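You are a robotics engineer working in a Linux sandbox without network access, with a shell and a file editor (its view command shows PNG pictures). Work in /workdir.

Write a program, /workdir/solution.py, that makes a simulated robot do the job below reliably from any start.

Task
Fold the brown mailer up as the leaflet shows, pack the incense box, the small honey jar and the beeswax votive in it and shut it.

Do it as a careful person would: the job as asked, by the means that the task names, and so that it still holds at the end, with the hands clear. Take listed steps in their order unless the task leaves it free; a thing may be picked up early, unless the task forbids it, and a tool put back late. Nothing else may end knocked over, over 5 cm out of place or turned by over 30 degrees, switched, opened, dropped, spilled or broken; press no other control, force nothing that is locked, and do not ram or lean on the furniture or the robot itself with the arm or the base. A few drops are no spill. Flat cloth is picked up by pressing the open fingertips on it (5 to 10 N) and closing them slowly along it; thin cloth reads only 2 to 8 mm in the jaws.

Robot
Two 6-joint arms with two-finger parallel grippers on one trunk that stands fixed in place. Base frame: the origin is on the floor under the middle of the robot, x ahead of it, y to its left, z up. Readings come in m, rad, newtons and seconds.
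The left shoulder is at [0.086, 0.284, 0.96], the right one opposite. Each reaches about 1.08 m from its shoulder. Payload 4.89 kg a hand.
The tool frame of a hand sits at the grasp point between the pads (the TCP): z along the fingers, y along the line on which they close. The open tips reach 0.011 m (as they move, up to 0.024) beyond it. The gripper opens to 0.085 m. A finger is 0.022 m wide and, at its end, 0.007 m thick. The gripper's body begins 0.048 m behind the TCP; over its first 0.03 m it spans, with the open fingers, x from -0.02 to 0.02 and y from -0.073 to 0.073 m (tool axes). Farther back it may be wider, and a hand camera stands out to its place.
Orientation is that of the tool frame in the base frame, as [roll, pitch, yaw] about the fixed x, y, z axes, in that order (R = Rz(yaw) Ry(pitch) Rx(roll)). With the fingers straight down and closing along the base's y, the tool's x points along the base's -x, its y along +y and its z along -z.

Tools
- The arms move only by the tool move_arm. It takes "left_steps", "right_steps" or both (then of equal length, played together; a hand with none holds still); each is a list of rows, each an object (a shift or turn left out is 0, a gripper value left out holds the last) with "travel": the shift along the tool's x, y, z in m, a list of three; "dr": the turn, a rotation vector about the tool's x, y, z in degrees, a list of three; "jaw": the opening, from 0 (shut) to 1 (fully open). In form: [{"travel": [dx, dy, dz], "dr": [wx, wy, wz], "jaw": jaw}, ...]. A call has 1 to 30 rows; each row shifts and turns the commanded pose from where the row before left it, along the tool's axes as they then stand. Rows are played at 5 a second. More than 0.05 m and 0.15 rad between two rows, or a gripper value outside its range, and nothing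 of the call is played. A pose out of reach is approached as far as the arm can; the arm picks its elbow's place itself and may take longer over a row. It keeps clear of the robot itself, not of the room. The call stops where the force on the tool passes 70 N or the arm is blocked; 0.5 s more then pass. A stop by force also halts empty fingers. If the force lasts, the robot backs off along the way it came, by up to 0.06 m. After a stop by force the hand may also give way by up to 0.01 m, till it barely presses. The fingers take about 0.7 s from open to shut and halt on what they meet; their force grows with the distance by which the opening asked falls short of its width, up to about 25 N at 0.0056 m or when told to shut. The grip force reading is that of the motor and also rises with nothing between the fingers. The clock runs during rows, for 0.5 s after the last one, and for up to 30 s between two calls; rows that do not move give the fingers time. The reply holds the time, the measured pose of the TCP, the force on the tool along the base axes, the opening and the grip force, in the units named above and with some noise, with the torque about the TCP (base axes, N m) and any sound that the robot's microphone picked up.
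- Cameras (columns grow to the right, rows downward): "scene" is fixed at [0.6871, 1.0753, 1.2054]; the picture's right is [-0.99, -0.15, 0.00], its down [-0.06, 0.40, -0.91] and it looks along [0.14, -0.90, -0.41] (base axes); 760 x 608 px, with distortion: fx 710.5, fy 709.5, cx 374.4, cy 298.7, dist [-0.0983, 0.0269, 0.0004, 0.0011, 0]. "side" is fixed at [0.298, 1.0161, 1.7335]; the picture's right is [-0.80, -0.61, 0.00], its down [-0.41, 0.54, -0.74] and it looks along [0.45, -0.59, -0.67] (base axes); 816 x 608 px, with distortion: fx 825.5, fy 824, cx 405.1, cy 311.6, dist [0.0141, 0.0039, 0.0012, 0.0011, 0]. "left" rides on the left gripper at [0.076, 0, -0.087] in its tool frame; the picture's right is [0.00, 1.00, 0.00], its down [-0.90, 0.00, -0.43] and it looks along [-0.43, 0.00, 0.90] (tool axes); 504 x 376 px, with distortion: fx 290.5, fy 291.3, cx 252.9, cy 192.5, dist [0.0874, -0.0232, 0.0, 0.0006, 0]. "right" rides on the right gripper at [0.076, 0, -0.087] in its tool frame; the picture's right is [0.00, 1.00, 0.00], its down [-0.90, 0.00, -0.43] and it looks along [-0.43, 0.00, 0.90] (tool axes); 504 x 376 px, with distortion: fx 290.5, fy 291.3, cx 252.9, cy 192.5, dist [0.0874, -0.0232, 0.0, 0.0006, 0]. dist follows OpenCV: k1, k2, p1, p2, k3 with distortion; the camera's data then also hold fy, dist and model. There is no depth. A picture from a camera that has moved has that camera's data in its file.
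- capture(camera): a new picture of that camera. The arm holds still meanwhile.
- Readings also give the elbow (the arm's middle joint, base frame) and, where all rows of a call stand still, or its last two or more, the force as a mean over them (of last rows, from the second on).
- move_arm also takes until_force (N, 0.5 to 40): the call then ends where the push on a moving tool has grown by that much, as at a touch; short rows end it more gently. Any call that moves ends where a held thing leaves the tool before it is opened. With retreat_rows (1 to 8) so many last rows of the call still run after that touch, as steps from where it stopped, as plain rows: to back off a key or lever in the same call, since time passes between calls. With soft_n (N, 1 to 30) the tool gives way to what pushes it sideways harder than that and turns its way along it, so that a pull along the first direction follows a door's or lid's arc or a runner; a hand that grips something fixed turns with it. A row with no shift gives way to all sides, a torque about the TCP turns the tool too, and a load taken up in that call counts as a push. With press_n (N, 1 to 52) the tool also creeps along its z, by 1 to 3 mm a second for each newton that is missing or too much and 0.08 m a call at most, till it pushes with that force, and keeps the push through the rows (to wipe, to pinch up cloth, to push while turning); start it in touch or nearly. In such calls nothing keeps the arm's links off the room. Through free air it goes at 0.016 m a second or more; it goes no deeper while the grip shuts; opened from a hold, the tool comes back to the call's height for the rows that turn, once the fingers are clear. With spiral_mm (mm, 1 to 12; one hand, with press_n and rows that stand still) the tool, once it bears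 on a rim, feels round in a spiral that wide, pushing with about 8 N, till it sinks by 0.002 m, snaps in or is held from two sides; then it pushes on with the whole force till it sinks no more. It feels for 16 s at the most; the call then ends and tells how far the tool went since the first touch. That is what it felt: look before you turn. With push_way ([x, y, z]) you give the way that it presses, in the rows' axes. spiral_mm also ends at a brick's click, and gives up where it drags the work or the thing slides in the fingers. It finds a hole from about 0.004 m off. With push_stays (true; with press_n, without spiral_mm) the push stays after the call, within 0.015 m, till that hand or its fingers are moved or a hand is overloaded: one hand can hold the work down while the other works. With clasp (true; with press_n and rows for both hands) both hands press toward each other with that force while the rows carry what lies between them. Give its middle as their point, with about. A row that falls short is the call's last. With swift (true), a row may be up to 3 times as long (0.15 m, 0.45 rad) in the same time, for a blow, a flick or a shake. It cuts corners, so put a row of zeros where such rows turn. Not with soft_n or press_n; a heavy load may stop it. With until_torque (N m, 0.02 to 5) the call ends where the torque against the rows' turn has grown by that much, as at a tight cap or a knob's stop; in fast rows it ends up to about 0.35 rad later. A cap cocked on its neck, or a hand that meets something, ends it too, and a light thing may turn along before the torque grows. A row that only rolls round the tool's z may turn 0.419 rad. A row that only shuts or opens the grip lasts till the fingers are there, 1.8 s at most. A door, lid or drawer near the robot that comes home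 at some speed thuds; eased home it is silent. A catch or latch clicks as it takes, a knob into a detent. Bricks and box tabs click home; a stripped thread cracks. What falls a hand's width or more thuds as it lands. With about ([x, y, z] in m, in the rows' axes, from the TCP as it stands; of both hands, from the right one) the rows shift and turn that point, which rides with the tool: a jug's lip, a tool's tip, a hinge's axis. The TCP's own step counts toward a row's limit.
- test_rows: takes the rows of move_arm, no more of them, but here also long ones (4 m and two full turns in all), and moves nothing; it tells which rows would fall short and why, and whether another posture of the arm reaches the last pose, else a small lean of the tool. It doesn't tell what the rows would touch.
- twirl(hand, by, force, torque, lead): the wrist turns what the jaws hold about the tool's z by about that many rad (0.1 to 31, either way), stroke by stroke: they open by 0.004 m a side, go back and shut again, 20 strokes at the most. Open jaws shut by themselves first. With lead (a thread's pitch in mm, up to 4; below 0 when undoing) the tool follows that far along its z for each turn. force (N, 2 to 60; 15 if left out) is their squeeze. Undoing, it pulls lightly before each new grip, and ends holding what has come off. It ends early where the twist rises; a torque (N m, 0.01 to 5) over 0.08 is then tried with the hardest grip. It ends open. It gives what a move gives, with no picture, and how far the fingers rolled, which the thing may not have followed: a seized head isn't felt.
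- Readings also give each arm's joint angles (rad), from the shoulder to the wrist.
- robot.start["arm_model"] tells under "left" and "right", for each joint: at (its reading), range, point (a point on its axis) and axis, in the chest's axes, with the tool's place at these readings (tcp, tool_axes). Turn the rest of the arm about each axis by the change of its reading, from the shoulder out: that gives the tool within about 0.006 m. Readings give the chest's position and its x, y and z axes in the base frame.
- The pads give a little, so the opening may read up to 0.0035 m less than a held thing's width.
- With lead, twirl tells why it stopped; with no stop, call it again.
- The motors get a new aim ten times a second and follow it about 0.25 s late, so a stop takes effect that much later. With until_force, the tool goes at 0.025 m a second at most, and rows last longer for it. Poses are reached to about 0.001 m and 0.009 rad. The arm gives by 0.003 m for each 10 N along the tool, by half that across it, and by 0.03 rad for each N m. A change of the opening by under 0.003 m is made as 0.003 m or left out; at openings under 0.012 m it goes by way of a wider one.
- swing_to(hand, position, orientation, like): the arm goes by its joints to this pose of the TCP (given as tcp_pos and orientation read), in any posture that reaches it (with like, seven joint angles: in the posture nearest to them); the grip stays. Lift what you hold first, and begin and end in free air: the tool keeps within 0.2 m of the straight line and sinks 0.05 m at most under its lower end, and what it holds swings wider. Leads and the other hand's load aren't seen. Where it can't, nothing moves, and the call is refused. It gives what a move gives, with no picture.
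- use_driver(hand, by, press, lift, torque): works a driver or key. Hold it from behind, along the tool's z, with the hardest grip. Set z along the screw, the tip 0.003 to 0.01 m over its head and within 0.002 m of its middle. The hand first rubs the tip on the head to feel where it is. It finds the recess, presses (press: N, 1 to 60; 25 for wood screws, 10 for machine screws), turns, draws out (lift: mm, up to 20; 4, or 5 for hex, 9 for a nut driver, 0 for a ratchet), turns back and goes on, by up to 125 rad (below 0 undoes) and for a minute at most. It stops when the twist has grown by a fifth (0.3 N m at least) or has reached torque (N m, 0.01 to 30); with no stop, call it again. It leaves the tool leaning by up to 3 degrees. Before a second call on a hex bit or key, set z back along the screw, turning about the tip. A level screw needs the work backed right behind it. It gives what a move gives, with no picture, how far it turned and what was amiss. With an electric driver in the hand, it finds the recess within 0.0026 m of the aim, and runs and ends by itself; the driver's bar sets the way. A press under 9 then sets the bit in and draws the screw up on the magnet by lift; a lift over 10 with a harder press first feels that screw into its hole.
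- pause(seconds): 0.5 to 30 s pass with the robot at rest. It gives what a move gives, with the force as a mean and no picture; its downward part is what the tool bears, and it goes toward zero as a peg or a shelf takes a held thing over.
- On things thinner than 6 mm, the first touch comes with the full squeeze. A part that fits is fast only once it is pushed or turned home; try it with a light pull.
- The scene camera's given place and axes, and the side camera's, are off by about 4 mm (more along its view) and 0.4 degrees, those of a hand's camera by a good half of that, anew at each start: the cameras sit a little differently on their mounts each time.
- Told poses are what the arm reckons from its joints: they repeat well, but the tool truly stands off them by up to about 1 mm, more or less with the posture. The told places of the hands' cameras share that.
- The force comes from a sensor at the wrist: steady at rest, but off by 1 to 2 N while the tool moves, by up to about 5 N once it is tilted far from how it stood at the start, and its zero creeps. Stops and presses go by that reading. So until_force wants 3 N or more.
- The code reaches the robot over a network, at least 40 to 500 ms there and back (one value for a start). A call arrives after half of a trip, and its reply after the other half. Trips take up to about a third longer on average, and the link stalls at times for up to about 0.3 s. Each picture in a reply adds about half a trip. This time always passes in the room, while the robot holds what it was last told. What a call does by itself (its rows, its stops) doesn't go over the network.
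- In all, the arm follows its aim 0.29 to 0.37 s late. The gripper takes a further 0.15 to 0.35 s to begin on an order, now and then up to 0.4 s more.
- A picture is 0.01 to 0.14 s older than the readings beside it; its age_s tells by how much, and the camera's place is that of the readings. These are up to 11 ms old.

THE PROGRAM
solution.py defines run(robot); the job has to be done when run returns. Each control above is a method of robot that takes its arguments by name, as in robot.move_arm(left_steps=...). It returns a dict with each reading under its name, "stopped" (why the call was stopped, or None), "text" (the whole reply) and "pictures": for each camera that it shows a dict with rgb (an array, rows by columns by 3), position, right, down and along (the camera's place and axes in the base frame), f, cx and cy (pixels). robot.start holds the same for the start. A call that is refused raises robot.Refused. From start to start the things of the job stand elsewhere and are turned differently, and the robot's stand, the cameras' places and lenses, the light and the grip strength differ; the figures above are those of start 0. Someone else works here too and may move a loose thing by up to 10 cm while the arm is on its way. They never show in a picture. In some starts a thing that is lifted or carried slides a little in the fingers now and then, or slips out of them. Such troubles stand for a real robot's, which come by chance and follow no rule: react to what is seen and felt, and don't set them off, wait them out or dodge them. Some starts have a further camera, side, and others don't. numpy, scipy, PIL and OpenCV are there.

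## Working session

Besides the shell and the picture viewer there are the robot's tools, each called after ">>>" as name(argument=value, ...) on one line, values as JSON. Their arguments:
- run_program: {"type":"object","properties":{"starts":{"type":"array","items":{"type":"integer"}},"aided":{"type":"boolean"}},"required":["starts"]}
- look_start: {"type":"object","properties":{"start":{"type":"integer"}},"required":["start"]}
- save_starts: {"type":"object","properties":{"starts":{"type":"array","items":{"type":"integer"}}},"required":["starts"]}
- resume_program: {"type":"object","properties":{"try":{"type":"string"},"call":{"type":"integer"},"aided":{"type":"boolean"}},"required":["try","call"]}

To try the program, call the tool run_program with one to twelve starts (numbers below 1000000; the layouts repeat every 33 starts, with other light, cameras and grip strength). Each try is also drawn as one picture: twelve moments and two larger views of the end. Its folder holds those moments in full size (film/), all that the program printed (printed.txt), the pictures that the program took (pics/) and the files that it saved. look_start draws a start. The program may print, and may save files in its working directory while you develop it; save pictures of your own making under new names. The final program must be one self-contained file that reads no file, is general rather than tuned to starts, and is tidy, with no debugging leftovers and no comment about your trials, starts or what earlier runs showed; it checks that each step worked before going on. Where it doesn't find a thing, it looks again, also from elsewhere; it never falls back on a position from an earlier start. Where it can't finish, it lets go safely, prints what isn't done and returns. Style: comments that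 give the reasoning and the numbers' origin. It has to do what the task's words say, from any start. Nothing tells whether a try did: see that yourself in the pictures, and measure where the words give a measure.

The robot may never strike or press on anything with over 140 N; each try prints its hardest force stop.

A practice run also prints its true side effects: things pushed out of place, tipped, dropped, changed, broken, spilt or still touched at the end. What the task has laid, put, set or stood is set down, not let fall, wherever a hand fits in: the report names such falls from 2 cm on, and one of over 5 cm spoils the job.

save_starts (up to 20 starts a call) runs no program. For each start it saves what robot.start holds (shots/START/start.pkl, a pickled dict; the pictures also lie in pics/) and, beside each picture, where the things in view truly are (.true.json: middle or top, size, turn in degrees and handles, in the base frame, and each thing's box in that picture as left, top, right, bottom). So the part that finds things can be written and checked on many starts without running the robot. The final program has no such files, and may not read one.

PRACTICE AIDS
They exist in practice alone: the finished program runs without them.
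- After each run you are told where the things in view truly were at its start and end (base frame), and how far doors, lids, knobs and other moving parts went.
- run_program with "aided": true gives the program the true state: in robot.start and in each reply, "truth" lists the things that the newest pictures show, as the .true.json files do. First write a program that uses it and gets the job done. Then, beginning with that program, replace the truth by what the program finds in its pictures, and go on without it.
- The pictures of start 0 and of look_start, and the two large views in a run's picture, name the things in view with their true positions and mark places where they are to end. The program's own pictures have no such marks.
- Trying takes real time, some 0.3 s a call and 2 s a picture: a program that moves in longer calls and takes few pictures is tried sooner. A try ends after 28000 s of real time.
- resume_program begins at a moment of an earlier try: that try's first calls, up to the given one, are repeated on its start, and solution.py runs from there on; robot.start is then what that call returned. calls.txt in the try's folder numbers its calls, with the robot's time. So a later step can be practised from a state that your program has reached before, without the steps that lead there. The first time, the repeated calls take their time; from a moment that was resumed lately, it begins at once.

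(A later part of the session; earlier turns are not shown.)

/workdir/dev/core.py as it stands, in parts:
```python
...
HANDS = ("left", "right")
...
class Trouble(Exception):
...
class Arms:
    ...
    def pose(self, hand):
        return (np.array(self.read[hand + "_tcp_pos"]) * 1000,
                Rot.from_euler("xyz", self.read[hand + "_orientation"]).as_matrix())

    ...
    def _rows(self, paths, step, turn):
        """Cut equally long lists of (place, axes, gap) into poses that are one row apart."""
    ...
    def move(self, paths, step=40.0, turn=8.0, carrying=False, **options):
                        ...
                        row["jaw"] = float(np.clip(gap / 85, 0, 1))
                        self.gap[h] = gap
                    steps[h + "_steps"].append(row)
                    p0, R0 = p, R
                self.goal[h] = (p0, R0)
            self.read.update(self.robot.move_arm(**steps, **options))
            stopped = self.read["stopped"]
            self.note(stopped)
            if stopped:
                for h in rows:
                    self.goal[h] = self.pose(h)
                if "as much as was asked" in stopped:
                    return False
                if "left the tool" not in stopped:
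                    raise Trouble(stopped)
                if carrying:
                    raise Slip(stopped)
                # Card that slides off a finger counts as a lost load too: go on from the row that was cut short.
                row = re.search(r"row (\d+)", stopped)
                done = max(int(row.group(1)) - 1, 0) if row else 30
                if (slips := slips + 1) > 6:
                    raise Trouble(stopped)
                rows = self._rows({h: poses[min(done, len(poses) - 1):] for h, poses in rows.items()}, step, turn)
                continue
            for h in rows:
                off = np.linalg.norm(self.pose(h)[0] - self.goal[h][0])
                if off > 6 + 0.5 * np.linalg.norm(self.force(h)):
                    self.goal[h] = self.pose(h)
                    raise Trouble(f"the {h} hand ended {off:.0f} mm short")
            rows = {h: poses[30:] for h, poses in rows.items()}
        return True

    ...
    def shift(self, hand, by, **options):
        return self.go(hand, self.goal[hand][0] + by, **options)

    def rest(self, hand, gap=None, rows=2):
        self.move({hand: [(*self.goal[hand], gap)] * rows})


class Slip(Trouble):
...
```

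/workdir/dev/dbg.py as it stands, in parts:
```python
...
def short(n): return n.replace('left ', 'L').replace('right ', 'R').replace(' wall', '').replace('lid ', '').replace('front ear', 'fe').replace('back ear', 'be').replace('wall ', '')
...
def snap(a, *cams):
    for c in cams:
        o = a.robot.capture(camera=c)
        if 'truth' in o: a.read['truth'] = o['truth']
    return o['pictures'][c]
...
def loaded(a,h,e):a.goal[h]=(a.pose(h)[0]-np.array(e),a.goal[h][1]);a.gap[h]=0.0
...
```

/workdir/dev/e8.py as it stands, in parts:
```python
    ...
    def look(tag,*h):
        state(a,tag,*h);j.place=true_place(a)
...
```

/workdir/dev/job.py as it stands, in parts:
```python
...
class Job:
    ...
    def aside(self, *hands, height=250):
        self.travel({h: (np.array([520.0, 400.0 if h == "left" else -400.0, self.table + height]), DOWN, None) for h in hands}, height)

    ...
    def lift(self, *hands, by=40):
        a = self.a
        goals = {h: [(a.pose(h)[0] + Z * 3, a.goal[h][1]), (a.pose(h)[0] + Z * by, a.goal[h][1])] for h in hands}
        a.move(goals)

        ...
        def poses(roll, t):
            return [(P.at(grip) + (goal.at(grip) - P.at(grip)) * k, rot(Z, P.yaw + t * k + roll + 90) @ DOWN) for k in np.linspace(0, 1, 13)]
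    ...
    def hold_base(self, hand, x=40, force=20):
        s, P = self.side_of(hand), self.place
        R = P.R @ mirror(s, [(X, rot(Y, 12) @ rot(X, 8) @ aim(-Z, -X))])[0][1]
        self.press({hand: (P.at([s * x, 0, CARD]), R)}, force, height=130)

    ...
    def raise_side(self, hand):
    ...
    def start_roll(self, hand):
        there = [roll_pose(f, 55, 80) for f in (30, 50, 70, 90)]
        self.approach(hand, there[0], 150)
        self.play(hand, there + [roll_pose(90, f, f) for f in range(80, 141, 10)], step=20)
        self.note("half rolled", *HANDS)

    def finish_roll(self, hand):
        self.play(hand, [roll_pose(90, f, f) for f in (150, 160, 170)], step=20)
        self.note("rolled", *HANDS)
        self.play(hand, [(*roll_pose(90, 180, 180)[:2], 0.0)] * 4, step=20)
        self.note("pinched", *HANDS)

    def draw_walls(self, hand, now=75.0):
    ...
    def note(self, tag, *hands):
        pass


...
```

```bash
cd /workdir; cat dev/dbg.py; echo ------; cat dev/e6.py; echo -----; cat dev/e9.py; echo -----; cat dev/mk.sh dev/logs.sh dev/film.py; echo ----; cat dev/chk.py; ls; ls dev tmp
```

```text
# ---------------------------------------------------------------- practice only
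import builtins, traceback
np.set_printoptions(precision=1, suppress=True, linewidth=200)
_LOG = []
def log(*a):
    _LOG.append(' '.join(str(x) for x in a))
    open('log.txt', 'w').write('\n'.join(_LOG) + '\n')
def _note(self, stopped):
    self.calls = getattr(self, 'calls', 0) + 1
    extra = [l for l in self.read['text'].split('\n') if not l.startswith(('clock', 'left_', 'right_', 'chest', 'left joints', 'right joints', 'stops so', 'stopped'))]
    if extra: log('   text:', self.read['clock'], extra)
    if stopped and 'as much as was asked' not in stopped: log('   STOP:', self.read['clock'], stopped)
Arms.note = _note
class Counted:
    def __init__(s,r): s.r=r;s.n=0;s.start=r.start;s.Refused=r.Refused
    def __getattr__(s,k):
        f=getattr(s.r,k)
        def g(**kw):
            s.n+=1;return f(**kw)
        return g
def things(a): return {t['name'].replace('brown mailer ', ''): t for t in a.read.get('truth', [])}
def short(n): return n.replace('left ', 'L').replace('right ', 'R').replace(' wall', '').replace('lid ', '').replace('front ear', 'fe').replace('back ear', 'be').replace('wall ', '')
def true_angles(a): return {n: t['now'] for n, t in things(a).items() if 'now' in t}
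def true_place(a):
    T = things(a); m = T['brown mailer']; yaw = m['yaw']
    return Place(m['centre'][0] * 1000, m['centre'][1] * 1000, yaw)
def state(a, tag, *hands):
    T = things(a); m = T.get('brown mailer')
    s = f"{tag} #{a.robot.n} t={a.read['clock']} "
    if m: s += f"box {[round(v * 1000) for v in m['centre']]} {m['yaw']:.0f}" + (f" tilt {m['tilt']}" if m['tilt'] else '') + ' '
    s += ' '.join(f"{short(n)}={v:.0f}" for n, v in sorted(true_angles(a).items()) if abs(v) >= 1.5)
    for h in hands: s += f" | {h[0]} F{a.force(h)} e{a.pose(h)[0] - a.goal[h][0]} g{a.opening(h):.1f}"
    log(s)
def snap(a, *cams):
    for c in cams:
        o = a.robot.capture(camera=c)
        if 'truth' in o: a.read['truth'] = o['truth']
    return o['pictures'][c]
def _jnote(self,tag,*h): state(self.a,tag,*h)
Job.note=_jnote
def _look(self,tag='',*h):
    state(self.a,tag,*h);self.place=true_place(self.a);return self.place
Job.look=_look
def loaded(a,h,e):a.goal[h]=(a.pose(h)[0]-np.array(e),a.goal[h][1]);a.gap[h]=0.0
def run(robot):
    try:
        main(Counted(robot))
    except Exception:
        log(traceback.format_exc()[-700:])
------
def main(robot):
    j=Job(robot);a=j.a
    j.look('start')
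    j.raise_back_wall();j.look('back');
    j.aside('right')
    j.turn_by_flap('left',Place(630,100,-90));j.look('B')
    j.raise_front_wall();j.look('front');snap(a,'scene')
-----
def main(robot):
    j=Job(robot);a=j.a;h='left'
    j.look('start');loaded(a,'right',(2.1,0.5,9.2))
    for fs in ((120,130,140),(150,160),(170,180)):
        j.play(h,[roll_pose(90,f,f) for f in fs],step=20);j.note(f"rolled {fs[-1]}",h)
    a.rest(h,0.0,rows=4);j.note('pinched',h);snap(a,'scene')
    a.rest(h,40.0,rows=3);j.note('open',h)
    a.shift(h,Z*80);j.note('up',h)
    P=j.place
    a.go(h,P.at([-30,-60,150]),rot(Y,-15)@DOWN,85);snap(a,'left')
-----
#!/bin/bash
cd /workdir; cat "$@" > solution.py; python3 -m py_compile solution.py
#!/bin/bash
cd /workdir; n=${1:-$(ls runs | tail -1 | cut -d_ -f1)}; date
for d in runs/${n}_*; do echo "== $d"; cut -c1-${2:-260} $d/log.txt; done
import sys,glob,cv2,numpy as np
# film.py run kind idx... : montage of frames
d=sorted(glob.glob('/workdir/runs/'+sys.argv[1]+'*'))[-1]
kind=sys.argv[2]
fs=sorted(glob.glob(d+'/film/*.png')) if kind=='film' else sorted(glob.glob(d+f'/pics/*{kind}.png'))
idx=[int(a) for a in sys.argv[3:]] or range(len(fs))
ims=[]
for i in idx:
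    im=cv2.imread(fs[i]);im=cv2.resize(im,(640,int(640*im.shape[0]/im.shape[1])),interpolation=cv2.INTER_AREA if im.shape[1]>640 else cv2.INTER_CUBIC)
    cv2.putText(im,fs[i].split('/')[-1],(5,20),0,0.6,(0,255,255),2);ims.append(im)
H=max(i.shape[0] for i in ims);ims=[np.pad(i,((0,H-i.shape[0]),(0,0),(0,0))) for i in ims]
n=min(3,len(ims)) if len(ims)!=4 else 2
while len(ims)%n: ims.append(np.zeros_like(ims[0]))
cv2.imwrite('/workdir/tmp/a.png',np.vstack([np.hstack(ims[j:j+n]) for j in range(0,len(ims),n)]));print(len(fs))
----
"""offline clearance checks and drawing"""
import numpy as np,cv2
def boxpts(lo,hi,d=4):
    ax=[np.linspace(a,b,max(2,int(np.ceil((b-a)/d))+1)) for a,b in zip(lo,hi)]
    G=np.stack(np.meshgrid(*ax,indexing='ij'),-1).reshape(-1,3)
    return G[((G==lo)|(G==hi)).any(1)]
def bar(a,b,w,hx,d=4):
    a,b=np.array(a,float),np.array(b,float);L=np.linalg.norm(b-a);u=(b-a)/L;n=np.array([-u[1],u[0]])
    P=boxpts([-hx,-w/2,-w/3],[hx,w/2,L+w/3],d);yz=a+P[:,1:2]*n+P[:,2:3]*u
    return np.column_stack([P[:,0],yz])
def cyl(a,b,r,d=8):
    a,b=np.array(a,float),np.array(b,float);u=unit(b-a);n=unit(np.cross(u,[0.3,0.5,0.81]));m=np.cross(u,n)
    t=np.linspace(0,2*np.pi,int(2*np.pi*r/d),endpoint=False);ring=np.outer(np.cos(t),n)+np.outer(np.sin(t),m)
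    out=[a+(b-a)*k+ring*r for k in np.linspace(0,1,int(np.linalg.norm(b-a)/d)+2)]
    out+=[e+ring*r*k for e in(a,b) for k in(0.3,0.65)]
    return np.vstack(out)
_H={}
def hand_parts(gap):
    gap=round(gap)
    if gap in _H:return _H[gap]
    t=tip_reach(gap);g=gap/2;drv=(np.interp(gap,[0,42,85],[57,64,64]),np.interp(gap,[0,42,85],[-66,-79,-92]))
    pad=boxpts([-11,g,t-37.5],[11,g+7,t],2);pad=pad[~((abs(pad[:,0])>9)&(pad[:,2]>t-1))]
    fing=np.vstack([pad,boxpts([-7.5,g+7,t-37.5],[7.5,g+13,t-8],2.5)])
    kn=np.vstack([bar((g+7,t-44),(g+23,t-49),13,13.5),bar((g+7,t-50),(13,-80),12,19.5),bar((g+23,t-50),drv,13,10),bar(drv,(32,-92),13,8)])
    mir=lambda P:np.vstack([P,P*[1,-1,1]])
    palm=np.vstack([boxpts([-15,-16,-70],[15,16,-48]),boxpts([-15,-40,-100],[15,40,-72])])
    parts={'f+':fing,'f-':fing*[1,-1,1],'knuckle':np.vstack([mir(kn),palm]),'body':cyl([0,0,-100],[0,0,-200],39),
           'block':boxpts([-55,-20,-122],[-30,20,-85],6),'cam':np.vstack([boxpts([66,-16,-116],[99,16,-84],6),boxpts([38,-8,-124],[66,8,-104],6)])}
    _H[gap]=parts;return parts
def arm_pts(hand,p,R):
    q=joints_for(hand,p,R)
    if q is None:return None
    m=np.array([1,1 if hand=='left' else -1,1.]);hd=-q[0];r=np.array([np.cos(hd),np.sin(hd),0]);a=np.array([-r[1],r[0],0])
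    d=lambda t:r*np.sin(t)+Z*np.cos(t)
    e=SHOULDER+425*d(q[1]);w=e+392*d(q[1]+q[2]);u=d(q[1]+q[2]-q[3]+np.pi/2);w1=w-a*134;w2=w1+u*100;z=m*R[:,2]
    return m*np.vstack([cyl(e-a*7,w-a*7,45,16),cyl(w+a*52,w-a*90,42,14),cyl(w1-u*58,w1+u*55,42,14),cyl(w2-z*58,w2+z*45,42,14)])
def hand_world(hand,p,R,gap):
    out={k:v@R.T+p for k,v in hand_parts(gap).items()}
    A=arm_pts(hand,p,R)
    if A is not None:out['arm']=A
    return out
def poly_sd(P,poly):
    poly=np.array(poly,float);a=poly;b=np.roll(poly,-1,0);e=b-a
    w=P[:,None]-a;t=np.clip((w*e).sum(-1)/(e*e).sum(-1),0,1);d=np.linalg.norm(w-t[...,None]*e,axis=-1).min(1)
    c=((a[:,1]>P[:,1:2])!=(b[:,1]>P[:,1:2]))&(P[:,0:1]<a[:,0]+(P[:,1:2]-a[:,1])*e[:,0]/np.where(e[:,1]==0,1e-9,e[:,1]))
    return np.where(c.sum(1)%2,-d,d)
def card_clear(parts,place,angles,lim=8):
    """distance of each hand part to each panel; negative = how deep the panel cuts in (in-plane)"""
    res={};fr=panel_frames(angles)
    for k,P in parts.items():
        L=place.local(P)
        for n,(R,t) in fr.items():
            Q=(L-t)@R;poly=np.array(PANELS[n][3]);near=(abs(Q[:,2])<lim+30)&(Q[:,:2]>poly.min(0)-lim).all(1)&(Q[:,:2]<poly.max(0)+lim).all(1)
            if not near.any():continue
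            Q=Q[near];s=poly_sd(Q[:,:2],poly);d=np.hypot(np.maximum(s,0),np.maximum(abs(Q[:,2])-1.5,0)).min()
            ins=Q[s<0,2]
            if d<2.5 and len(ins) and ins.min()<1.5 and ins.max()>-1.5:
                d=-min(ins.max()+1.5,1.5-ins.min(),-s[abs(Q[:,2])<4].min() if (abs(Q[:,2])<4).any() else 0)
            if d<lim:res[k,n]=d
    return res
def table_clear(parts,edge,lim=8):
    res={}
    for k,P in parts.items():
        dx,dz=edge-P[:,0],P[:,2]-740
        d=np.where((dx<0)&(dz<0),np.maximum(dx,dz),np.hypot(np.maximum(dx,0),np.maximum(dz,0))).min()
        if d<lim:res[k,'table']=d
    return res
def hands_clear(A,B):
    from scipy.spatial import cKDTree
    return cKDTree(np.vstack(list(A.values()))).query(np.vstack(list(B.values())))[0].min()
def report(tag,poses,place,angles,edge=600,lim=6):
    W={h:hand_world(h,*ps) for h,ps in poses.items()};s=tag+': '
    for h in W:
        r={**card_clear(W[h],place,angles,lim),**table_clear(W[h],edge,lim)};q=joints_for(h,*poses[h][:2])
        s+=f"[{h[0]}{'' if reachable(h,*poses[h][:2]) else ' UNREACH'} q={np.round(q[2:],1) if q is not None else None}] "+' '.join(f"{k}/{n.replace('left ','L').replace('right ','R').replace(' wall','')}:{d:.0f}" for (k,n),d in r.items())+' '
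    if len(W)==2:s+=f" hands {hands_clear(*W.values()):.0f}"
    print(s)
def draw(poses,place,angles,views=((0,0),(90,0),(0,90)),size=420,scale=1.0,centre=(0,0,70),edge=600):
    ims=[];fr=panel_frames(angles)
    for az,el in views:
        V=rot(X,el-90)@rot(Z,-az);im=np.full((size,size,3),255,np.uint8)
        pr=lambda L:(((L-centre)@V.T)[:,:2]*[scale,-scale]+size/2).round().astype(np.int32)
        cv2.polylines(im,[pr(place.local([[edge,-400,740],[edge,500,740],[1000,500,740],[1000,-400,740]]))],True,(160,160,0))
        for h,ps in poses.items():
            for k,P in hand_world(h,*ps).items():
                uv=pr(place.local(P));uv=uv[((uv>=0)&(uv<size)).all(1)];im[uv[:,1],uv[:,0]]=(200,0,0) if h=='left' else (0,0,200)
        for n,(R,t) in fr.items():
            cv2.polylines(im,[pr(np.column_stack([PANELS[n][3],np.zeros(len(PANELS[n][3]))])@R.T+t)],True,(0,110,0),1,cv2.LINE_AA)
        ims.append(im)
    return np.hstack(ims)
_C={}
def coarse(gap):
    gap=round(gap)
    if gap not in _C:
        out={}
        for k,P in hand_parts(gap).items():
            _,i=np.unique(np.round(P/4.5),axis=0,return_index=True);out[k]=P[i]
        t=tip_reach(gap);F=np.vstack([out.pop('f+'),out.pop('f-')]);tip=F[:,2]>t-22
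        _C[gap]=(F[tip],np.vstack([F[~tip]]+list(out.values())))
    return _C[gap]
def clear(p,R,gap,angle_sets,skip=(),lim=25,table=True,edge_y=None):
    """least clearance (mailer frame) of the hand from the card; the tips may touch the panels in skip"""
    tips,rest=(P@R.T+p for P in coarse(gap));best=(lim,'')
    for angles in angle_sets:
        for n,(Q,t) in panel_frames(angles).items():
            L=((rest if n in skip else np.vstack([tips,rest]))-t)@Q;poly=np.array(PANELS[n][3])
            L=L[(abs(L[:,2])<best[0]+1.5)&(L[:,:2]>poly.min(0)-lim).all(1)&(L[:,:2]<poly.max(0)+lim).all(1)] if best[0]>3 else L[(abs(L[:,2])<4.5)&(L[:,:2]>poly.min(0)-3).all(1)&(L[:,:2]<poly.max(0)+3).all(1)]
            if not len(L):continue
            s=poly_sd(L[:,:2],poly);d=np.hypot(np.maximum(s,0),np.maximum(abs(L[:,2])-1.5,0)).min()
            if d<1.5 and (abs(L[:,2])<3).any():d=min(d,s[abs(L[:,2])<3].min())
            if d<best[0]:best=(d,n)
    if table:
        d=rest[:,2] if edge_y is None else np.maximum(rest[:,2],edge_y-rest[:,1])
        if d.min()<best[0]:best=(d.min(),'table')
    return best
def heading(a):return np.array([cosd(a),sind(a),0])
__pycache__
dev
pics
runs
shots
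solution.py
start0
tmp
dev:
cam.py
chk.py
core.py
dbg.py
e1.py
e2.py
e3.py
e4.py
e5.py
e6.py
e7.py
e8.py
e9.py
film.py
job.py
kin0.py
lib0.py
logs.sh
mk.sh

tmp:
a.png
b.png
edge.py
geo.py
m0.png
m1.png
m2.png
o0
o1
t1.py
t2.py
t3.py
t4.py
t5.py
```

View /workdir/start0/pics/000_side.png

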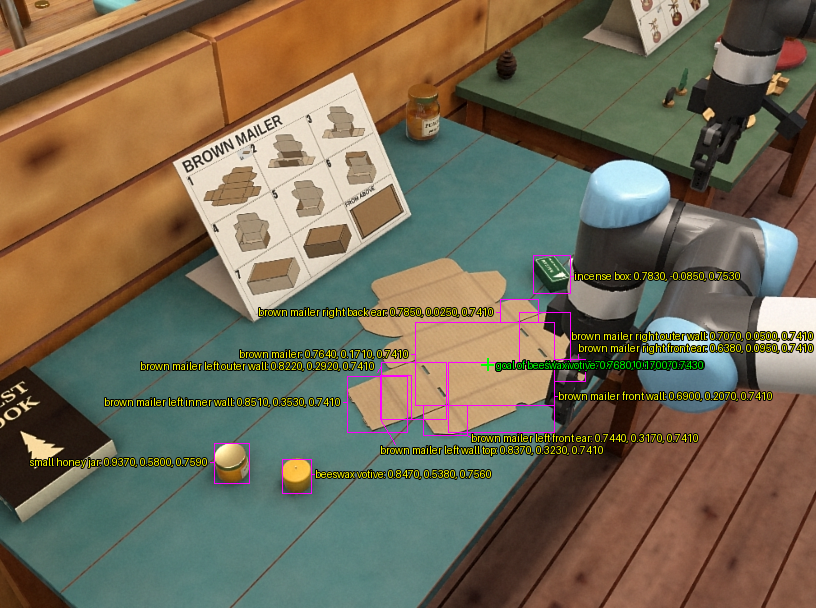

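```bash
cd /workdir; ls runs; dev/logs.sh 019; dev/logs.sh 020; ls runs/020*/ runs/020*/pics; cat shots/16/pics/*scene.true.json | head -c 5000
```

```text
003_start0
004_start29
005_start29
006_start26
006_start28
006_start29
007_start29
008_start29
009_start29
010_start26
010_start28
010_start29
011_start16
011_start6
012_start16
013_start16
014_start16
015_start16
016_start16
017_start16
018_start16
019_start16
020_start16
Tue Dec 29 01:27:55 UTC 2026
== runs/019_start16
start #0 t=122.3 box [634, 102, 741] -92 back=78 front=79 Lfe=-4 Rbe=-5 Rfe=-4
held #5 t=132.9 box [634, 102, 741] -92 back=78 front=79 Lbe=-6 Lfe=-4 Rbe=-5 Rfe=-4 | l F[-2.   2.1 20.4] e[0.4 0.4 8.8] g0.0
dragged #6 t=134.1 box [623, 102, 741] -92 back=76 front=78 Lbe=-6 Lfe=-4 Rbe=-5 Rfe=-4 | l F[ 6.5  1.5 18.4] e[3.3 0.2 8.9] g0.0
ear #9 t=143.8 box [621, 101, 741] -93 back=72 front=78 Lbe=-6 Lfe=-4 Rbe=153 Rfe=-4 | l F[ 1.1  1.8 20.7] e[1.9 0.1 8.7] g0.0 | r F[-2.   0.5  4. ] e[ 0.7 -0.3 -0.3] g0.0
ear let go #10 t=146.6 box [621, 101, 741] -93 back=72 front=78 Lbe=-6 Lfe=-4 Rbe=85 Rfe=-4 | r F[-1.7 -0.2  1.5] e[ 0.2  0.1 -0.9] g0.0
ear #13 t=156.9 box [621, 101, 741] -93 back=72 front=77 Lbe=-6 Lfe=-4 Rbe=85 Rfe=144 | l F[ 0.8  1.5 20.6] e[1.9 0.1 8.7] g0.0 | r F[-1.9 -1.3  2.5] e[0.9 0.2 0.4] g0.0
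ear let go #14 t=159.7 box [621, 101, 741] -93 back=72 front=76 Lbe=-6 Lfe=-4 Rbe=85 Rfe=78 | r F[-1.6  0.3  3.5] e[ 0.1  0.8 -0.3] g0.0
ears #14 t=159.7 box [621, 101, 741] -93 back=72 front=76 Lbe=-6 Lfe=-4 Rbe=85 Rfe=78
held #20 t=170.0 box [621, 101, 741] -93 back=72 front=76 Lbe=-6 Lfe=-4 Rbe=85 Rfe=78 | r F[-1.2 -0.9 20.4] e[1.9 0.7 9.2] g0.0
ear #23 t=179.6 box [621, 102, 741] -93 back=74 front=76 Lbe=148 Lfe=-4 Rbe=85 Rfe=78 | l F[-1.1  1.6  1.3] e[-1.5  0.6 -1.3] g0.0 | r F[-0.9 -0.8 20. ] e[1.9 0.8 9.2] g0.0
ear let go #24 t=182.4 box [621, 102, 741] -93 back=74 front=76 Lbe=82 Lfe=-4 Rbe=85 Rfe=78 | l F[-0.4  0.1  1. ] e[-1.9  0.4 -1. ] g0.0
ear #27 t=191.6 box [621, 102, 741] -93 back=74 front=76 Lbe=82 Lfe=148 Rbe=85 Rfe=78 | l F[0.7 1.  1. ] e[-1.1  0.  -1.7] g0.0 | r F[-0.8 -1.  20.3] e[2.  0.8 9.2] g0.0
ear let go #28 t=195.3 box [621, 102, 741] -93 back=74 front=76 Lbe=82 Lfe=80 Rbe=85 Rfe=78 | l F[-0.2  1.   0.9] e[-1.9 -0.8 -1.8] g0.0
ears #28 t=195.3 box [621, 102, 741] -93 back=74 front=76 Lbe=82 Lfe=80 Rbe=85 Rfe=78
side up #31 t=202.5 box [621, 101, 741] -93 back=74 front=75 Lbe=87 Lfe=88 Linner=5 Louter=84 Ltop=6 Rbe=85 Rfe=77 | l F[-0.3  2.6  2.2] e[-1.5 -0.5 -1.3] g0.0 | r F[ 0.6 -0.5 19.9] e[2.3 0.8 9.2] g0.0
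side over #33 t=206.0 box [621, 101, 741] -93 back=74 front=75 Lbe=107 Lfe=107 Linner=37 Louter=94 Ltop=62 Rbe=85 Rfe=77 | l F[0.4 1.6 3.7] e[-1.5  0.3 -0.5] g0.0 | r F[ 0.5 -0.4 19.9] e[2.3 0.8 9.2] g0.0
raised #34 t=208.1 box [621, 101, 741] -93 back=74 front=75 Lfe=80 Linner=17 Louter=50 Ltop=31 Rbe=85 Rfe=77
upright #37 t=213.8 box [621, 101, 741] -93 back=74 front=75 Lbe=89 Lfe=89 Linner=20 Louter=89 Ltop=39 Rbe=85 Rfe=77 | l F[-0.6  1.5  2.1] e[-1.7  0.2 -1.2] g66.4 | r F[ 1.1  1.2 20.1] e[2.2 0.8 9.2] g0.0
rolled 110 #38 t=215.3 box [621, 101, 741] -93 back=74 front=75 Lbe=98 Lfe=98 Linner=50 Louter=91 Ltop=62 Rbe=85 Rfe=77 | l F[0.7 1.  2.9] e[-1.2  0.8 -1. ] g50.4 | r F[ 0.8  0.1 19.1] e[2.1 0.5 9.2] g0.0
   STOP: 217.9 stopped in row 4 (left hand): the held thing left the tool; the commanded pose is now the measured one
 "solution.py", line 580, in main
    j.roll_side('left');j.look('rolled');snap(a,'scene')
    ~~~~~~~~~~~^^^^^^^^
  File "solution.py", line 438, in roll_side
    self.play(hand, [roll_pose(90, f, f) for f in fs], step=20)
    ~~~~~~~~~^^^^^^^^^^^^^^^^^^^^^^^^^^^^^^^^^^^^^^^^^^^^^^^^^^
  File "solution.py", line 403, in play
    return self.a.move({hand: self.place.path(mirror(self.side_of(hand), poses))}, **options)
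           ~~~~~~~~~~~^^^^^^^^^^^^^^^^^^^^^^^^^^^^^^^^^^^^^^^^^^^^^^^^^^^^^^^^^^^^^^^^^^^^^^^
  File "solution.py", line 162, in move
    raise Slip(stopped)
<run_path>.Slip: stopped in row 4 (left hand): the held thing left the tool; the commanded pose is now the measured one

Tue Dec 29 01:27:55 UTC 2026
== runs/020_start16
start #0 t=215.3 box [621, 101, 741] -93 back=74 front=75 Lbe=98 Lfe=98 Linner=50 Louter=91 Ltop=62 Rbe=85 Rfe=77
rolled 140 #1 t=216.7 box [621, 101, 741] -93 back=74 front=75 Lbe=96 Lfe=96 Linner=81 Louter=91 Ltop=58 Rbe=85 Rfe=77 | l F[-0.7  0.2  3. ] e[-0.1 -0.5  0.2] g35.6
rolled 160 #2 t=217.9 box [621, 101, 741] -93 back=74 front=75 Lbe=92 Lfe=92 Linner=100 Louter=90 Ltop=54 Rbe=85 Rfe=77 | l F[-0.5 -2.9  7.7] e[-0.1 -1.1  2.7] g25.6
rolled 180 #3 t=219.2 box [621, 101, 741] -93 back=74 front=75 Lbe=89 Lfe=89 Linner=114 Louter=90 Ltop=53 Rbe=85 Rfe=77 | l F[-2.6 -6.3  9.6] e[-0.3 -3.   3.8] g16.4
pinched #4 t=220.7 box [621, 101, 741] -93 back=75 front=75 Lbe=89 Lfe=89 Linner=117 Louter=90 Ltop=53 Rbe=85 Rfe=77 | l F[-1.  -4.3 10.3] e[-0.  -2.5  3.5] g14.9
open #6 t=223.3 box [621, 101, 741] -93 back=75 front=76 Lbe=89 Lfe=89 Linner=104 Louter=89 Ltop=47 Rbe=85 Rfe=77 | l F[-1.   0.4  0.5] e[ 0.2 -2.6  3.2] g40.4
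up #7 t=224.5 box [621, 101, 741] -93 back=75 front=76 Lbe=82 Lfe=80 Linner=65 Louter=50 Ltop=33 Rbe=85 Rfe=77 | l F[-0.3  1.1  0. ] e[-0.6 -0.1 -1. ] g40.4
runs/020_start16/:
calls.txt
film
film.png
log.txt
pics
printed.txt
solution.py

runs/020_start16/pics:
127_scene.json
127_scene.png
131_left.json
131_left.png
{"time_s": 0.0, "things": [{"name": "brown mailer", "centre": [0.842, 0.251, 0.741], "size": [0.206, 0.105, 0.003], "yaw": 88.0, "tilt": 0, "foot_top_z": [0.74, 0.743], "box": [290, 360, 415, 414]}, {"name": "incense box", "centre": [0.714, -0.174, 0.753], "size": [0.07, 0.042, 0.026], "yaw": -66.0, "tilt": 0, "foot_top_z": [0.74, 0.766], "box": [495, 316, 521, 337]}, {"name": "brown mailer inside", "top": [0.838, 0.251, 0.743], "size": [0.162, 0.078], "yaw": 88.0}, {"name": "small honey jar", "centre": [0.924, 0.436, 0.759], "size": [0.046, 0.046, 0.038], "yaw": -161.0, "tilt": 0, "foot_top_z": [0.74, 0.778], "box": [219, 384, 256, 422]}, {"name": "beeswax votive", "centre": [0.735, 0.456, 0.756], "size": [0.042, 0.042, 0.033], "yaw": -122.0, "tilt": 0, "foot_top_z": [0.74, 0.773], "box": [336, 420, 373, 459]}, {"name": "brown mailer right lid wing", "centre": [0.682, 0.371, 0.741], "handles": [[0.673, 0.393, 0.741]], "moves": "turns", "axis": [1.0, -0.04, 0.0], "pivot": [0.683, 0.349, 0.741], "now": 0.0, "shut_open": [90.0, 0.0], "box": [394, 418, 463, 447]}, {"name": "brown mailer left lid wing", "centre": [0.674, 0.143, 0.741], "handles": [[0.662, 0.122, 0.741]], "moves": "turns", "axis": [-1.0, 0.04, 0.0], "pivot": [0.676, 0.165, 0.741], "now": 0.0, "shut_open": [90.0, 0.0], "box": [450, 372, 507, 387]}, {"name": "brown mailer right back ear", "centre": [0.766, 0.377, 0.741], "handles": [[0.77, 0.394, 0.741]], "moves": "turns", "axis": [1.0, -0.04, 0.0],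 "pivot": [0.763, 0.354, 0.741], "now": 0.0, "shut_open": [90.0, 0.0], "box": [337, 412, 391, 430]}, {"name": "brown mailer left back ear", "centre": [0.756, 0.131, 0.741], "handles": [[0.759, 0.114, 0.741]], "moves": "turns", "axis": [-1.0, 0.04, 0.0], "pivot": [0.755, 0.154, 0.741], "now": 0.0, "shut_open": [90.0, 0.0], "box": [417, 363, 453, 376]}, {"name": "brown mailer tuck flap", "centre": [0.6, 0.26, 0.741], "handles": [[0.581, 0.261, 0.741]], "moves": "turns", "axis": [0.04, 1.0, 0.0], "pivot": [0.627, 0.259, 0.741], "now": -0.0, "shut_open": [90.0, 0.0], "box": [469, 389, 542, 440]}, {"name": "brown mailer right inner wall", "centre": [0.85, 0.452, 0.741], "handles": [[0.851, 0.474, 0.741]], "moves": "turns", "axis": [1.0, -0.04, 0.0], "pivot": [0.849, 0.422, 0.741], "now": 0.0, "shut_open": [90.0, 0.0], "box": [232, 414, 322, 449]}, {"name": "brown mailer right wall top", "centre": [0.849, 0.419, 0.741], "moves": "turns", "axis": [1.0, -0.04, 0.0], "pivot": [0.849, 0.415, 0.741], "now": 0.0, "shut_open": [90.0, 0.0], "box": [262, 412, 325, 431]}, {"name": "brown mailer lid", "centre": [0.678, 0.257, 0.741], "moves": "turns", "axis": [0.04, 1.0, 0.0], "pivot": [0.729, 0.255, 0.741], "now": -0.0, "shut_open": [90.0, 0.0], "box": [396, 378, 511, 435]}, {"name": "brown mailer left inner wall", "centre": [0.835, 0.05, 0.741], "handles": [[0.834, 0.028, 0.741]], "moves": "turns", "axis": [-1.0, 0.04, 0.0], "pivot": [0.836, 0.08, 0.741], "now": 0.0, "shut_open": [90.0, 0.0], "box": [382, 343, 443, 360]}, {"name": "brown mailer right outer wall", "centre": [0.848, 0.385, 0.741], "moves": "turns", "axis": [1.0, -0.04, 0.0], "pivot": [0.846, 0.354, 0.741], "now": -0.0, "shut_open": [90.0, 0.0], "box": [261, 398, 352, 430]}, {"name": "brown mailer left wall top", "centre":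 [0.836, 0.083, 0.741], "moves": "turns", "axis": [-1.0, 0.04, 0.0], "pivot": [0.836, 0.087, 0.741], "now": 0.0, "shut_open": [90.0, 0.0], "box": [381, 351, 431, 360]}]}
```

```bash
cd /workdir; cat > dev/e10.py <<'EOF'
def main(robot):
    j=Job(robot);a=j.a
    j.look('start');loaded(a,'right',(2.0,0.8,9.2))
    j.lift('right');j.aside('right',height=200)
    j.hold_base('left');j.look('held','left')
    j.raise_side('right');j.look('raised')
    j.start_roll('right')
    j.lift('left',by=100);j.look('holder off','right')
    j.draw_walls('left');snap(a,'scene')
    j.finish_roll('right');snap(a,'scene')
    a.rest('right',40.0,rows=3);j.note('open','right')
    a.shift('right',Z*80);j.note('up','right')
    snap(a,'scene')
EOF
dev/mk.sh dev/core.py dev/job.py dev/dbg.py dev/e10.py
```

```text
(no output)
```

>>> resume_program(try="019_start16", call=80, aided=true)

```text
start 16: the program ran to its end; ended at 231 s after 17 calls; force stops 0; side effects: gift right side is still touched; gift right inner is still touched; picture: runs/021_start16/film.png
truly, at the start (base frame, m): brown mailer middle [0.842, 0.251, 0.741], turned 88.0 degrees; incense box middle [0.714, -0.174, 0.753], turned -66.0 degrees; brown mailer inside top [0.838, 0.251, 0.743], turned 88.0 degrees; small honey jar middle [0.924, 0.436, 0.759], turned -161.0 degrees; beeswax votive middle [0.735, 0.456, 0.756], turned -122.0 degrees; brown mailer right lid wing middle [0.682, 0.371, 0.741], turned to 0.0 degrees (shut 90.0, open 0.0); brown mailer left lid wing middle [0.674, 0.143, 0.741], turned to 0.0 degrees (shut 90.0, open 0.0); brown mailer right back ear middle [0.766, 0.377, 0.741], turned to 0.0 degrees (shut 90.0, open 0.0); brown mailer left back ear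 middle [0.756, 0.131, 0.741], turned to 0.0 degrees (shut 90.0, open 0.0); brown mailer tuck flap middle [0.6, 0.26, 0.741], turned to -0.0 degrees (shut 90.0, open 0.0); brown mailer right inner wall middle [0.85, 0.452, 0.741], turned to 0.0 degrees (shut 90.0, open 0.0); brown mailer right wall top middle [0.849, 0.419, 0.741], turned to 0.0 degrees (shut 90.0, open 0.0); brown mailer lid middle [0.678, 0.257, 0.741], turned to -0.0 degrees (shut 90.0, open 0.0); brown mailer left inner wall middle [0.835, 0.05, 0.741], turned to 0.0 degrees (shut 90.0, open 0.0); brown mailer right outer wall middle [0.848, 0.385, 0.741], turned to -0.0 degrees (shut 90.0, open 0.0); brown mailer left wall top middle [0.836, 0.083, 0.741], turned to 0.0 degrees (shut 90.0, open 0.0)
truly, at the end (base frame, m): brown mailer middle [0.621, 0.102, 0.741], turned -92.0 degrees; incense box middle [0.692, -0.188, 0.753], turned -30.0 degrees; brown mailer inside top [0.625, 0.102, 0.743], turned -92.0 degrees; small honey jar middle [0.924, 0.436, 0.759], turned -161.0 degrees; beeswax votive middle [0.735, 0.456, 0.756], turned -122.0 degrees; brown mailer right wall top middle [0.617, 0.0, 0.804], turned to 57.3 degrees (shut 90.0, open 0.0); brown mailer right inner wall middle [0.618, 0.023, 0.784], turned to 82.5 degrees (shut 90.0, open 0.0); brown mailer right outer wall middle [0.617, -0.002, 0.772], turned to 88.0 degrees (shut 90.0, open 0.0); brown mailer right front ear middle [0.579, 0.004, 0.776], turned to 88.8 degrees (shut 90.0, open 0.0); brown mailer right back ear middle [0.655, 0.0, 0.776], turned to 88.8 degrees (shut 90.0, open 0.0); brown mailer lid middle [0.704, 0.099, 0.849], turned to 0.7 degrees (shut 90.0, open 0.0); brown mailer right lid wing middle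 [0.699, -0.015, 0.85], turned to 0.0 degrees (shut 90.0, open 0.0); brown mailer left lid wing middle [0.708, 0.213, 0.85], turned to 0.0 degrees (shut 90.0, open 0.0); brown mailer front wall middle [0.56, 0.105, 0.771], turned to 73.7 degrees (shut 90.0, open 0.0); brown mailer back wall middle [0.682, 0.1, 0.771], turned to 74.2 degrees (shut 90.0, open 0.0); brown mailer left front ear middle [0.587, 0.208, 0.776], turned to 80.1 degrees (shut 90.0, open 0.0)
truly, parts that move: brown mailer right lid wing turns from 90 (shut) to 0 (open) degrees: 0 at the start, 0 to 0 on the way, 0 at the end; brown mailer left lid wing turns from 90 (shut) to 0 (open) degrees: 0 at the start, 0 to 0 on the way, 0 at the end; brown mailer right back ear turns from 90 (shut) to 0 (open) degrees: 0 at the start, -5.3 to 152.7 on the way, 88.8 at the end; brown mailer left back ear turns from 90 (shut) to 0 (open) degrees: 0 at the start, -5.9 to 148 on the way, 82 at the end; brown mailer tuck flap turns from 90 (shut) to 0 (open) degrees: -0 at the start, -0 to 1.4 on the way, 1.4 at the end; brown mailer right inner wall turns from 90 (shut) to 0 (open) degrees: 0 at the start, 0 to 83.5 on the way, 82.5 at the end; brown mailer right wall top turns from 90 (shut) to 0 (open) degrees: 0 at the start, 0 to 59.3 on the way, 57.3 at the end; brown mailer lid turns from 90 (shut) to 0 (open) degrees: -0 at the start, -0 to 1.2 on the way, 0.7 at the end
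```

```bash
cd /workdir; dev/logs.sh; python3 dev/film.py 021 film 6 8 10 11
```

```text
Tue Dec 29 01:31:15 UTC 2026
== runs/021_start16
start #0 t=195.3 box [621, 102, 741] -93 back=74 front=76 Lbe=82 Lfe=80 Rbe=85 Rfe=78
held #8 t=209.5 box [621, 102, 741] -93 back=74 front=76 Lbe=82 Lfe=80 Rbe=85 Rfe=77 | l F[-1.4 -0.2 20.7] e[1.  0.6 8.6] g0.0
side up #10 t=215.4 box [621, 102, 741] -92 back=74 front=74 Lbe=82 Lfe=80 Rbe=88 Rfe=88 Rinner=5 Router=85 Rtop=6 | l F[-0.8 -0.1 20.6] e[1.3 0.7 8.6] g0.0 | r F[-1.9  0.   3.9] e[1.1 1.  1.3] g0.0
side over #12 t=218.9 box [621, 102, 741] -92 back=74 front=74 Lbe=82 Lfe=80 Rbe=107 Rfe=107 Rinner=36 Router=94 Rtop=59 | l F[-0.7  0.2 20.3] e[1.3 0.7 8.6] g0.0 | r F[-0.6  0.7  5.1] e[0.2 1.1 1.5] g0.0
raised #13 t=221.1 box [621, 102, 741] -92 back=74 front=74 Lbe=82 Lfe=80 Rfe=78 Rinner=16 Rtop=30
   STOP: 228.4 stopped in row 14 (right hand): the held thing left the tool; the commanded pose is now the measured one
half rolled #16 t=229.3 box [621, 102, 741] -92 back=74 front=74 Lbe=82 Lfe=80 Rbe=89 Rfe=89 Rinner=82 Router=88 Rtop=57 | l F[-0.1  1.3  2.7] e[1.3 1.  9.6] g0.0 | r F[-1.   0.3  4.3] e[ 0.4  0.2 -0.1] g36.9
Traceback (most recent call last):
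  File "solution.py", line 590, in run
    main(Counted(robot))
    ~~~~^^^^^^^^^^^^^^^^
  File "solution.py", line 600, in main
    j.lift('left',by=100);j.look('holder off','right')
    ~~~~~~^^^^^^^^^^^^^^^
  File "solution.py", line 325, in lift
    a.move(goals)
    ~~~~~~^^^^^^^
  File "solution.py", line 178, in move
    raise Trouble(f"the {h} hand ended {off:.0f} mm short")
<run_path>.Trouble: the left hand ended 9 mm short

12
```

View /workdir/tmp/a.png

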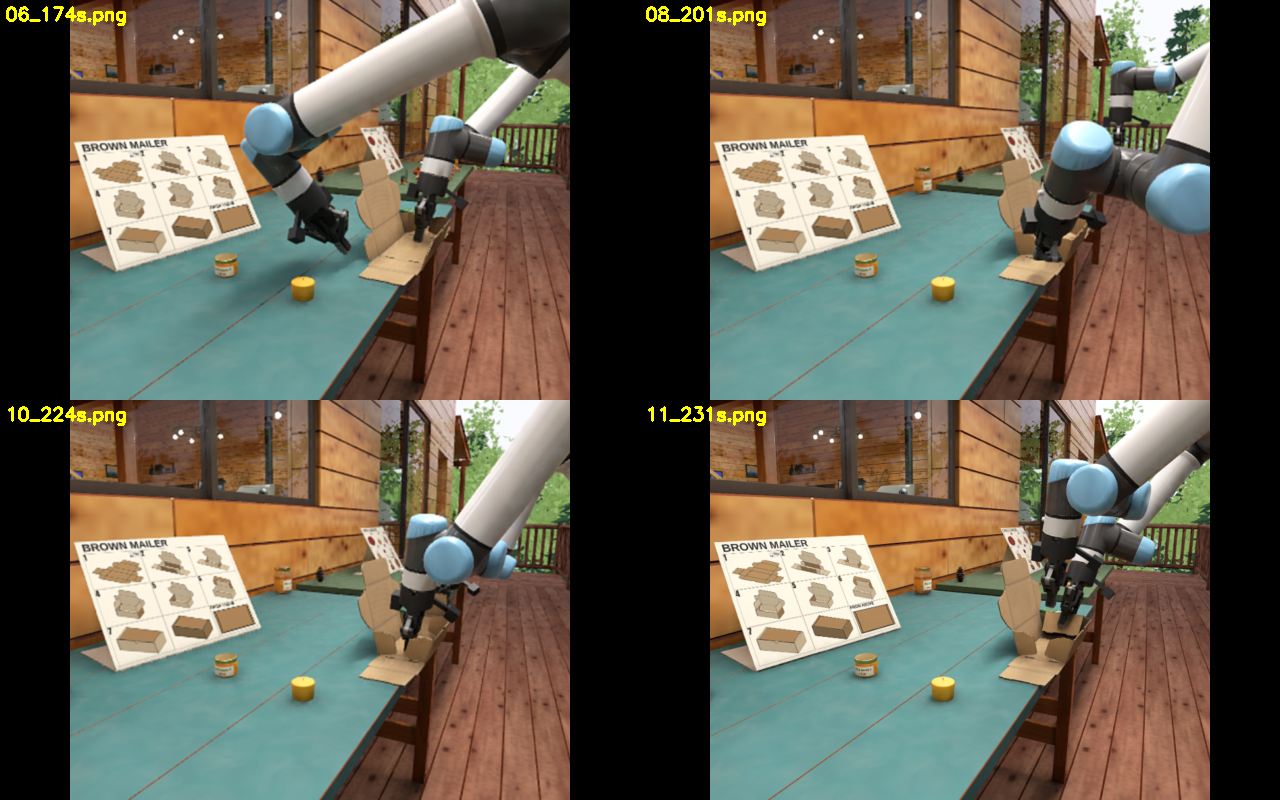

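```bash
cd /workdir; python3 - <<'EOF'
s=open('dev/core.py').read()
old=s[s.index("            if stopped:\n                for h in rows:"):s.index("            for h in rows:\n                off =")]
new='''            if stopped:
                # A stop makes the measured pose the commanded one for both hands, so a hand that pressed has let up.
                held = {h: (*self.goal[h], self.gap[h]) for h in HANDS if h not in rows}
                self.goal = {h: self.pose(h) for h in HANDS}
                if "as much as was asked" in stopped:
                    return False
                if "left the tool" not in stopped:
                    raise Trouble(stopped)
                if carrying:
                    raise Slip(stopped)
                # Card that slides off a finger counts as a lost load too: go on from the row that was cut short.
                row = re.search(r"row (\\d+)", stopped)
                done = max(int(row.group(1)) - 1, 0) if row else 30
                if (slips := slips + 1) > 6:
                    raise Trouble(stopped)
                rest = {h: poses[min(done, len(poses) - 1):] for h, poses in rows.items()}
                count = len(next(iter(rest.values())))
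                rows = self._rows({**rest, **{h: [pose] * count for h, pose in held.items()}}, step, turn)
                continue
'''
s=s.replace(old,new);open('dev/core.py','w').write(s)
EOF
cat > dev/e10.py <<'EOF'
def main(robot):
    j=Job(robot);a=j.a
    j.look('start');loaded(a,'left',(1.3,0.7,8.6));a.gap['right']=0
    j.start_roll('right')
    j.lift('left',by=100);j.look('holder off','right')
    j.draw_walls('left');snap(a,'scene')
    j.finish_roll('right');snap(a,'scene')
    a.rest('right',40.0,rows=3);j.note('open','right')
    a.shift('right',Z*80);j.note('up','right')
    snap(a,'scene')
EOF
dev/mk.sh dev/core.py dev/job.py dev/dbg.py dev/e10.py; tail -8 runs/021_start16/calls.txt | cut -c1-150
```

```text
90 215.4 s move_arm
91 217.6 s move_arm
92 218.9 s move_arm
93 221.1 s move_arm
94 224.4 s move_arm
95 228.4 s move_arm
96 229.3 s move_arm
97 230.9 s move_arm
```

>>> resume_program(try="021_start16", call=93, aided=true)

```text
start 16: the program ran to its end; ended at 246 s after 14 calls; force stops 0; side effects: gift left front ear is still touched; gift left back ear is still touched; picture: runs/022_start16/film.png
truly, at the start (base frame, m): brown mailer middle [0.842, 0.251, 0.741], turned 88.0 degrees; incense box middle [0.714, -0.174, 0.753], turned -66.0 degrees; brown mailer inside top [0.838, 0.251, 0.743], turned 88.0 degrees; small honey jar middle [0.924, 0.436, 0.759], turned -161.0 degrees; beeswax votive middle [0.735, 0.456, 0.756], turned -122.0 degrees; brown mailer right lid wing middle [0.682, 0.371, 0.741], turned to 0.0 degrees (shut 90.0, open 0.0); brown mailer left lid wing middle [0.674, 0.143, 0.741], turned to 0.0 degrees (shut 90.0, open 0.0); brown mailer right back ear middle [0.766, 0.377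, 0.741], turned to 0.0 degrees (shut 90.0, open 0.0); brown mailer left back ear middle [0.756, 0.131, 0.741], turned to 0.0 degrees (shut 90.0, open 0.0); brown mailer tuck flap middle [0.6, 0.26, 0.741], turned to -0.0 degrees (shut 90.0, open 0.0); brown mailer right inner wall middle [0.85, 0.452, 0.741], turned to 0.0 degrees (shut 90.0, open 0.0); brown mailer right wall top middle [0.849, 0.419, 0.741], turned to 0.0 degrees (shut 90.0, open 0.0); brown mailer lid middle [0.678, 0.257, 0.741], turned to -0.0 degrees (shut 90.0, open 0.0); brown mailer left inner wall middle [0.835, 0.05, 0.741], turned to 0.0 degrees (shut 90.0, open 0.0); brown mailer right outer wall middle [0.848, 0.385, 0.741], turned to -0.0 degrees (shut 90.0, open 0.0); brown mailer left wall top middle [0.836, 0.083, 0.741], turned to 0.0 degrees (shut 90.0, open 0.0)
truly, at the end (base frame, m): brown mailer middle [0.62, 0.094, 0.741], turned -92.0 degrees; incense box middle [0.692, -0.188, 0.753], turned -30.0 degrees; brown mailer inside top [0.624, 0.094, 0.743], turned -92.0 degrees; small honey jar middle [0.924, 0.436, 0.759], turned -161.0 degrees; beeswax votive middle [0.735, 0.456, 0.756], turned -122.0 degrees; brown mailer left front ear middle [0.588, 0.204, 0.774], turned to 67.7 degrees (shut 90.0, open 0.0); brown mailer left back ear middle [0.662, 0.201, 0.774], turned to 67.5 degrees (shut 90.0, open 0.0); brown mailer left outer wall middle [0.626, 0.228, 0.742], turned to 0.6 degrees (shut 90.0, open 0.0); brown mailer right inner wall middle [0.615, -0.022, 0.811], turned to 67.5 degrees (shut 90.0, open 0.0); brown mailer left wall top middle [0.627, 0.261, 0.742], turned to 0.6 degrees (shut 90.0, open 0.0); brown mailer right lid wing middle [0.689, -0.024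, 0.852], turned to 0.0 degrees (shut 90.0, open 0.0); brown mailer left lid wing middle [0.699, 0.205, 0.851], turned to 0.0 degrees (shut 90.0, open 0.0); brown mailer right wall top middle [0.614, -0.048, 0.793], turned to 30.5 degrees (shut 90.0, open 0.0); brown mailer left inner wall middle [0.629, 0.295, 0.743], turned to 0.1 degrees (shut 90.0, open 0.0); brown mailer right front ear middle [0.58, -0.009, 0.774], turned to 78.3 degrees (shut 90.0, open 0.0); brown mailer right back ear middle [0.652, -0.01, 0.775], turned to 84.6 degrees (shut 90.0, open 0.0)
truly, parts that move: brown mailer right lid wing turns from 90 (shut) to 0 (open) degrees: 0 at the start, 0 to 0 on the way, 0 at the end; brown mailer left lid wing turns from 90 (shut) to 0 (open) degrees: 0 at the start, 0 to 0 on the way, 0 at the end; brown mailer right back ear turns from 90 (shut) to 0 (open) degrees: 0 at the start, 0 to 107.3 on the way, 84.6 at the end; brown mailer left back ear turns from 90 (shut) to 0 (open) degrees: 0 at the start, 0 to 82 on the way, 67.5 at the end; brown mailer tuck flap turns from 90 (shut) to 0 (open) degrees: -0 at the start, -0 to 1.4 on the way, 1.4 at the end; brown mailer right inner wall turns from 90 (shut) to 0 (open) degrees: 0 at the start, 0 to 123 on the way, 67.5 at the end; brown mailer right wall top turns from 90 (shut) to 0 (open) degrees: 0 at the start, 0 to 59.3 on the way, 30.5 at the end; brown mailer lid turns from 90 (shut) to 0 (open) degrees: -0 at the start, -0 to 0.7 on the way, 0.7 at the end
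```

```bash
cd /workdir; dev/logs.sh; python3 dev/film.py 022 scene
```

```text
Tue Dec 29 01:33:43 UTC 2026
== runs/022_start16
start #0 t=221.1 box [621, 102, 741] -92 back=74 front=74 Lbe=82 Lfe=80 Rfe=78 Rinner=16 Rtop=30
half rolled #2 t=227.8 box [621, 102, 741] -92 back=74 front=74 Lbe=82 Lfe=80 Rbe=101 Rfe=101 Rinner=89 Router=93 Rtop=53 | l F[-0.2  1.4 20.3] e[1.3 1.1 8.6] g0.0 | r F[-0.2 -0.1  4.7] e[0.5 0.1 1.7] g32.8
holder off #3 t=229.3 box [621, 102, 741] -92 front=74 Lbe=82 Lfe=80 Rbe=99 Rfe=99 Rinner=89 Router=92 Rtop=53 | r F[-0.3 -0.6  4.6] e[ 0.6 -0.2  1.4] g32.8
above #4 t=233.5 box [621, 103, 741] -93 Lbe=82 Lfe=80 Rbe=94 Rfe=94 Rinner=90 Router=90 Rtop=53 | l F[0.3 1.6 1.9] e[-0.2  0.7  0.7] g40.0
on ears #5 t=235.0 box [621, 103, 741] -93 Lbe=82 Lfe=80 Rbe=94 Rfe=94 Rinner=90 Router=90 Rtop=53 | l F[-0.6  2.2  5.2] e[-0.3  0.7  0.7] g40.0
drawn #7 t=237.7 box [621, 103, 741] -93 Lbe=81 Lfe=79 Rbe=89 Rfe=89 Rinner=90 Router=89 Rtop=53 | l F[-1.9  2.6 11.4] e[-0.6  0.6  2.6] g7.6
rolled #9 t=240.0 box [621, 101, 741] -93 Lbe=79 Lfe=77 Rbe=90 Rfe=89 Rinner=111 Router=90 Rtop=54 | l F[-0.9  3.1 11.3] e[-0.3  0.8  2.6] g7.6 | r F[0.4 0.8 4.6] e[0.1 0.4 1. ] g19.2
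pinched #10 t=241.6 box [621, 101, 741] -93 Lbe=78 Lfe=77 Rbe=90 Rfe=90 Rinner=123 Router=90 Rtop=56 | l F[-0.5  2.8 10.2] e[-0.2  0.7  2.4] g7.6 | r F[ 0.4 -1.8  6.2] e[ 0.3 -0.8  0.5] g9.2
open #12 t=244.2 box [621, 98, 741] -92 Lbe=75 Lfe=75 Rbe=89 Rfe=89 Rinner=110 Router=89 Rtop=43 | r F[1.3 1.8 2.2] e[ 0.1 -0.8  0.8] g40.0
up #13 t=245.3 box [620, 94, 741] -92 Lbe=68 Lfe=68 Rbe=85 Rfe=78 Rinner=68 Rtop=30 | r F[0.5 0.5 0.9] e[ 0.1 -0.2 -0.2] g40.0
3
```

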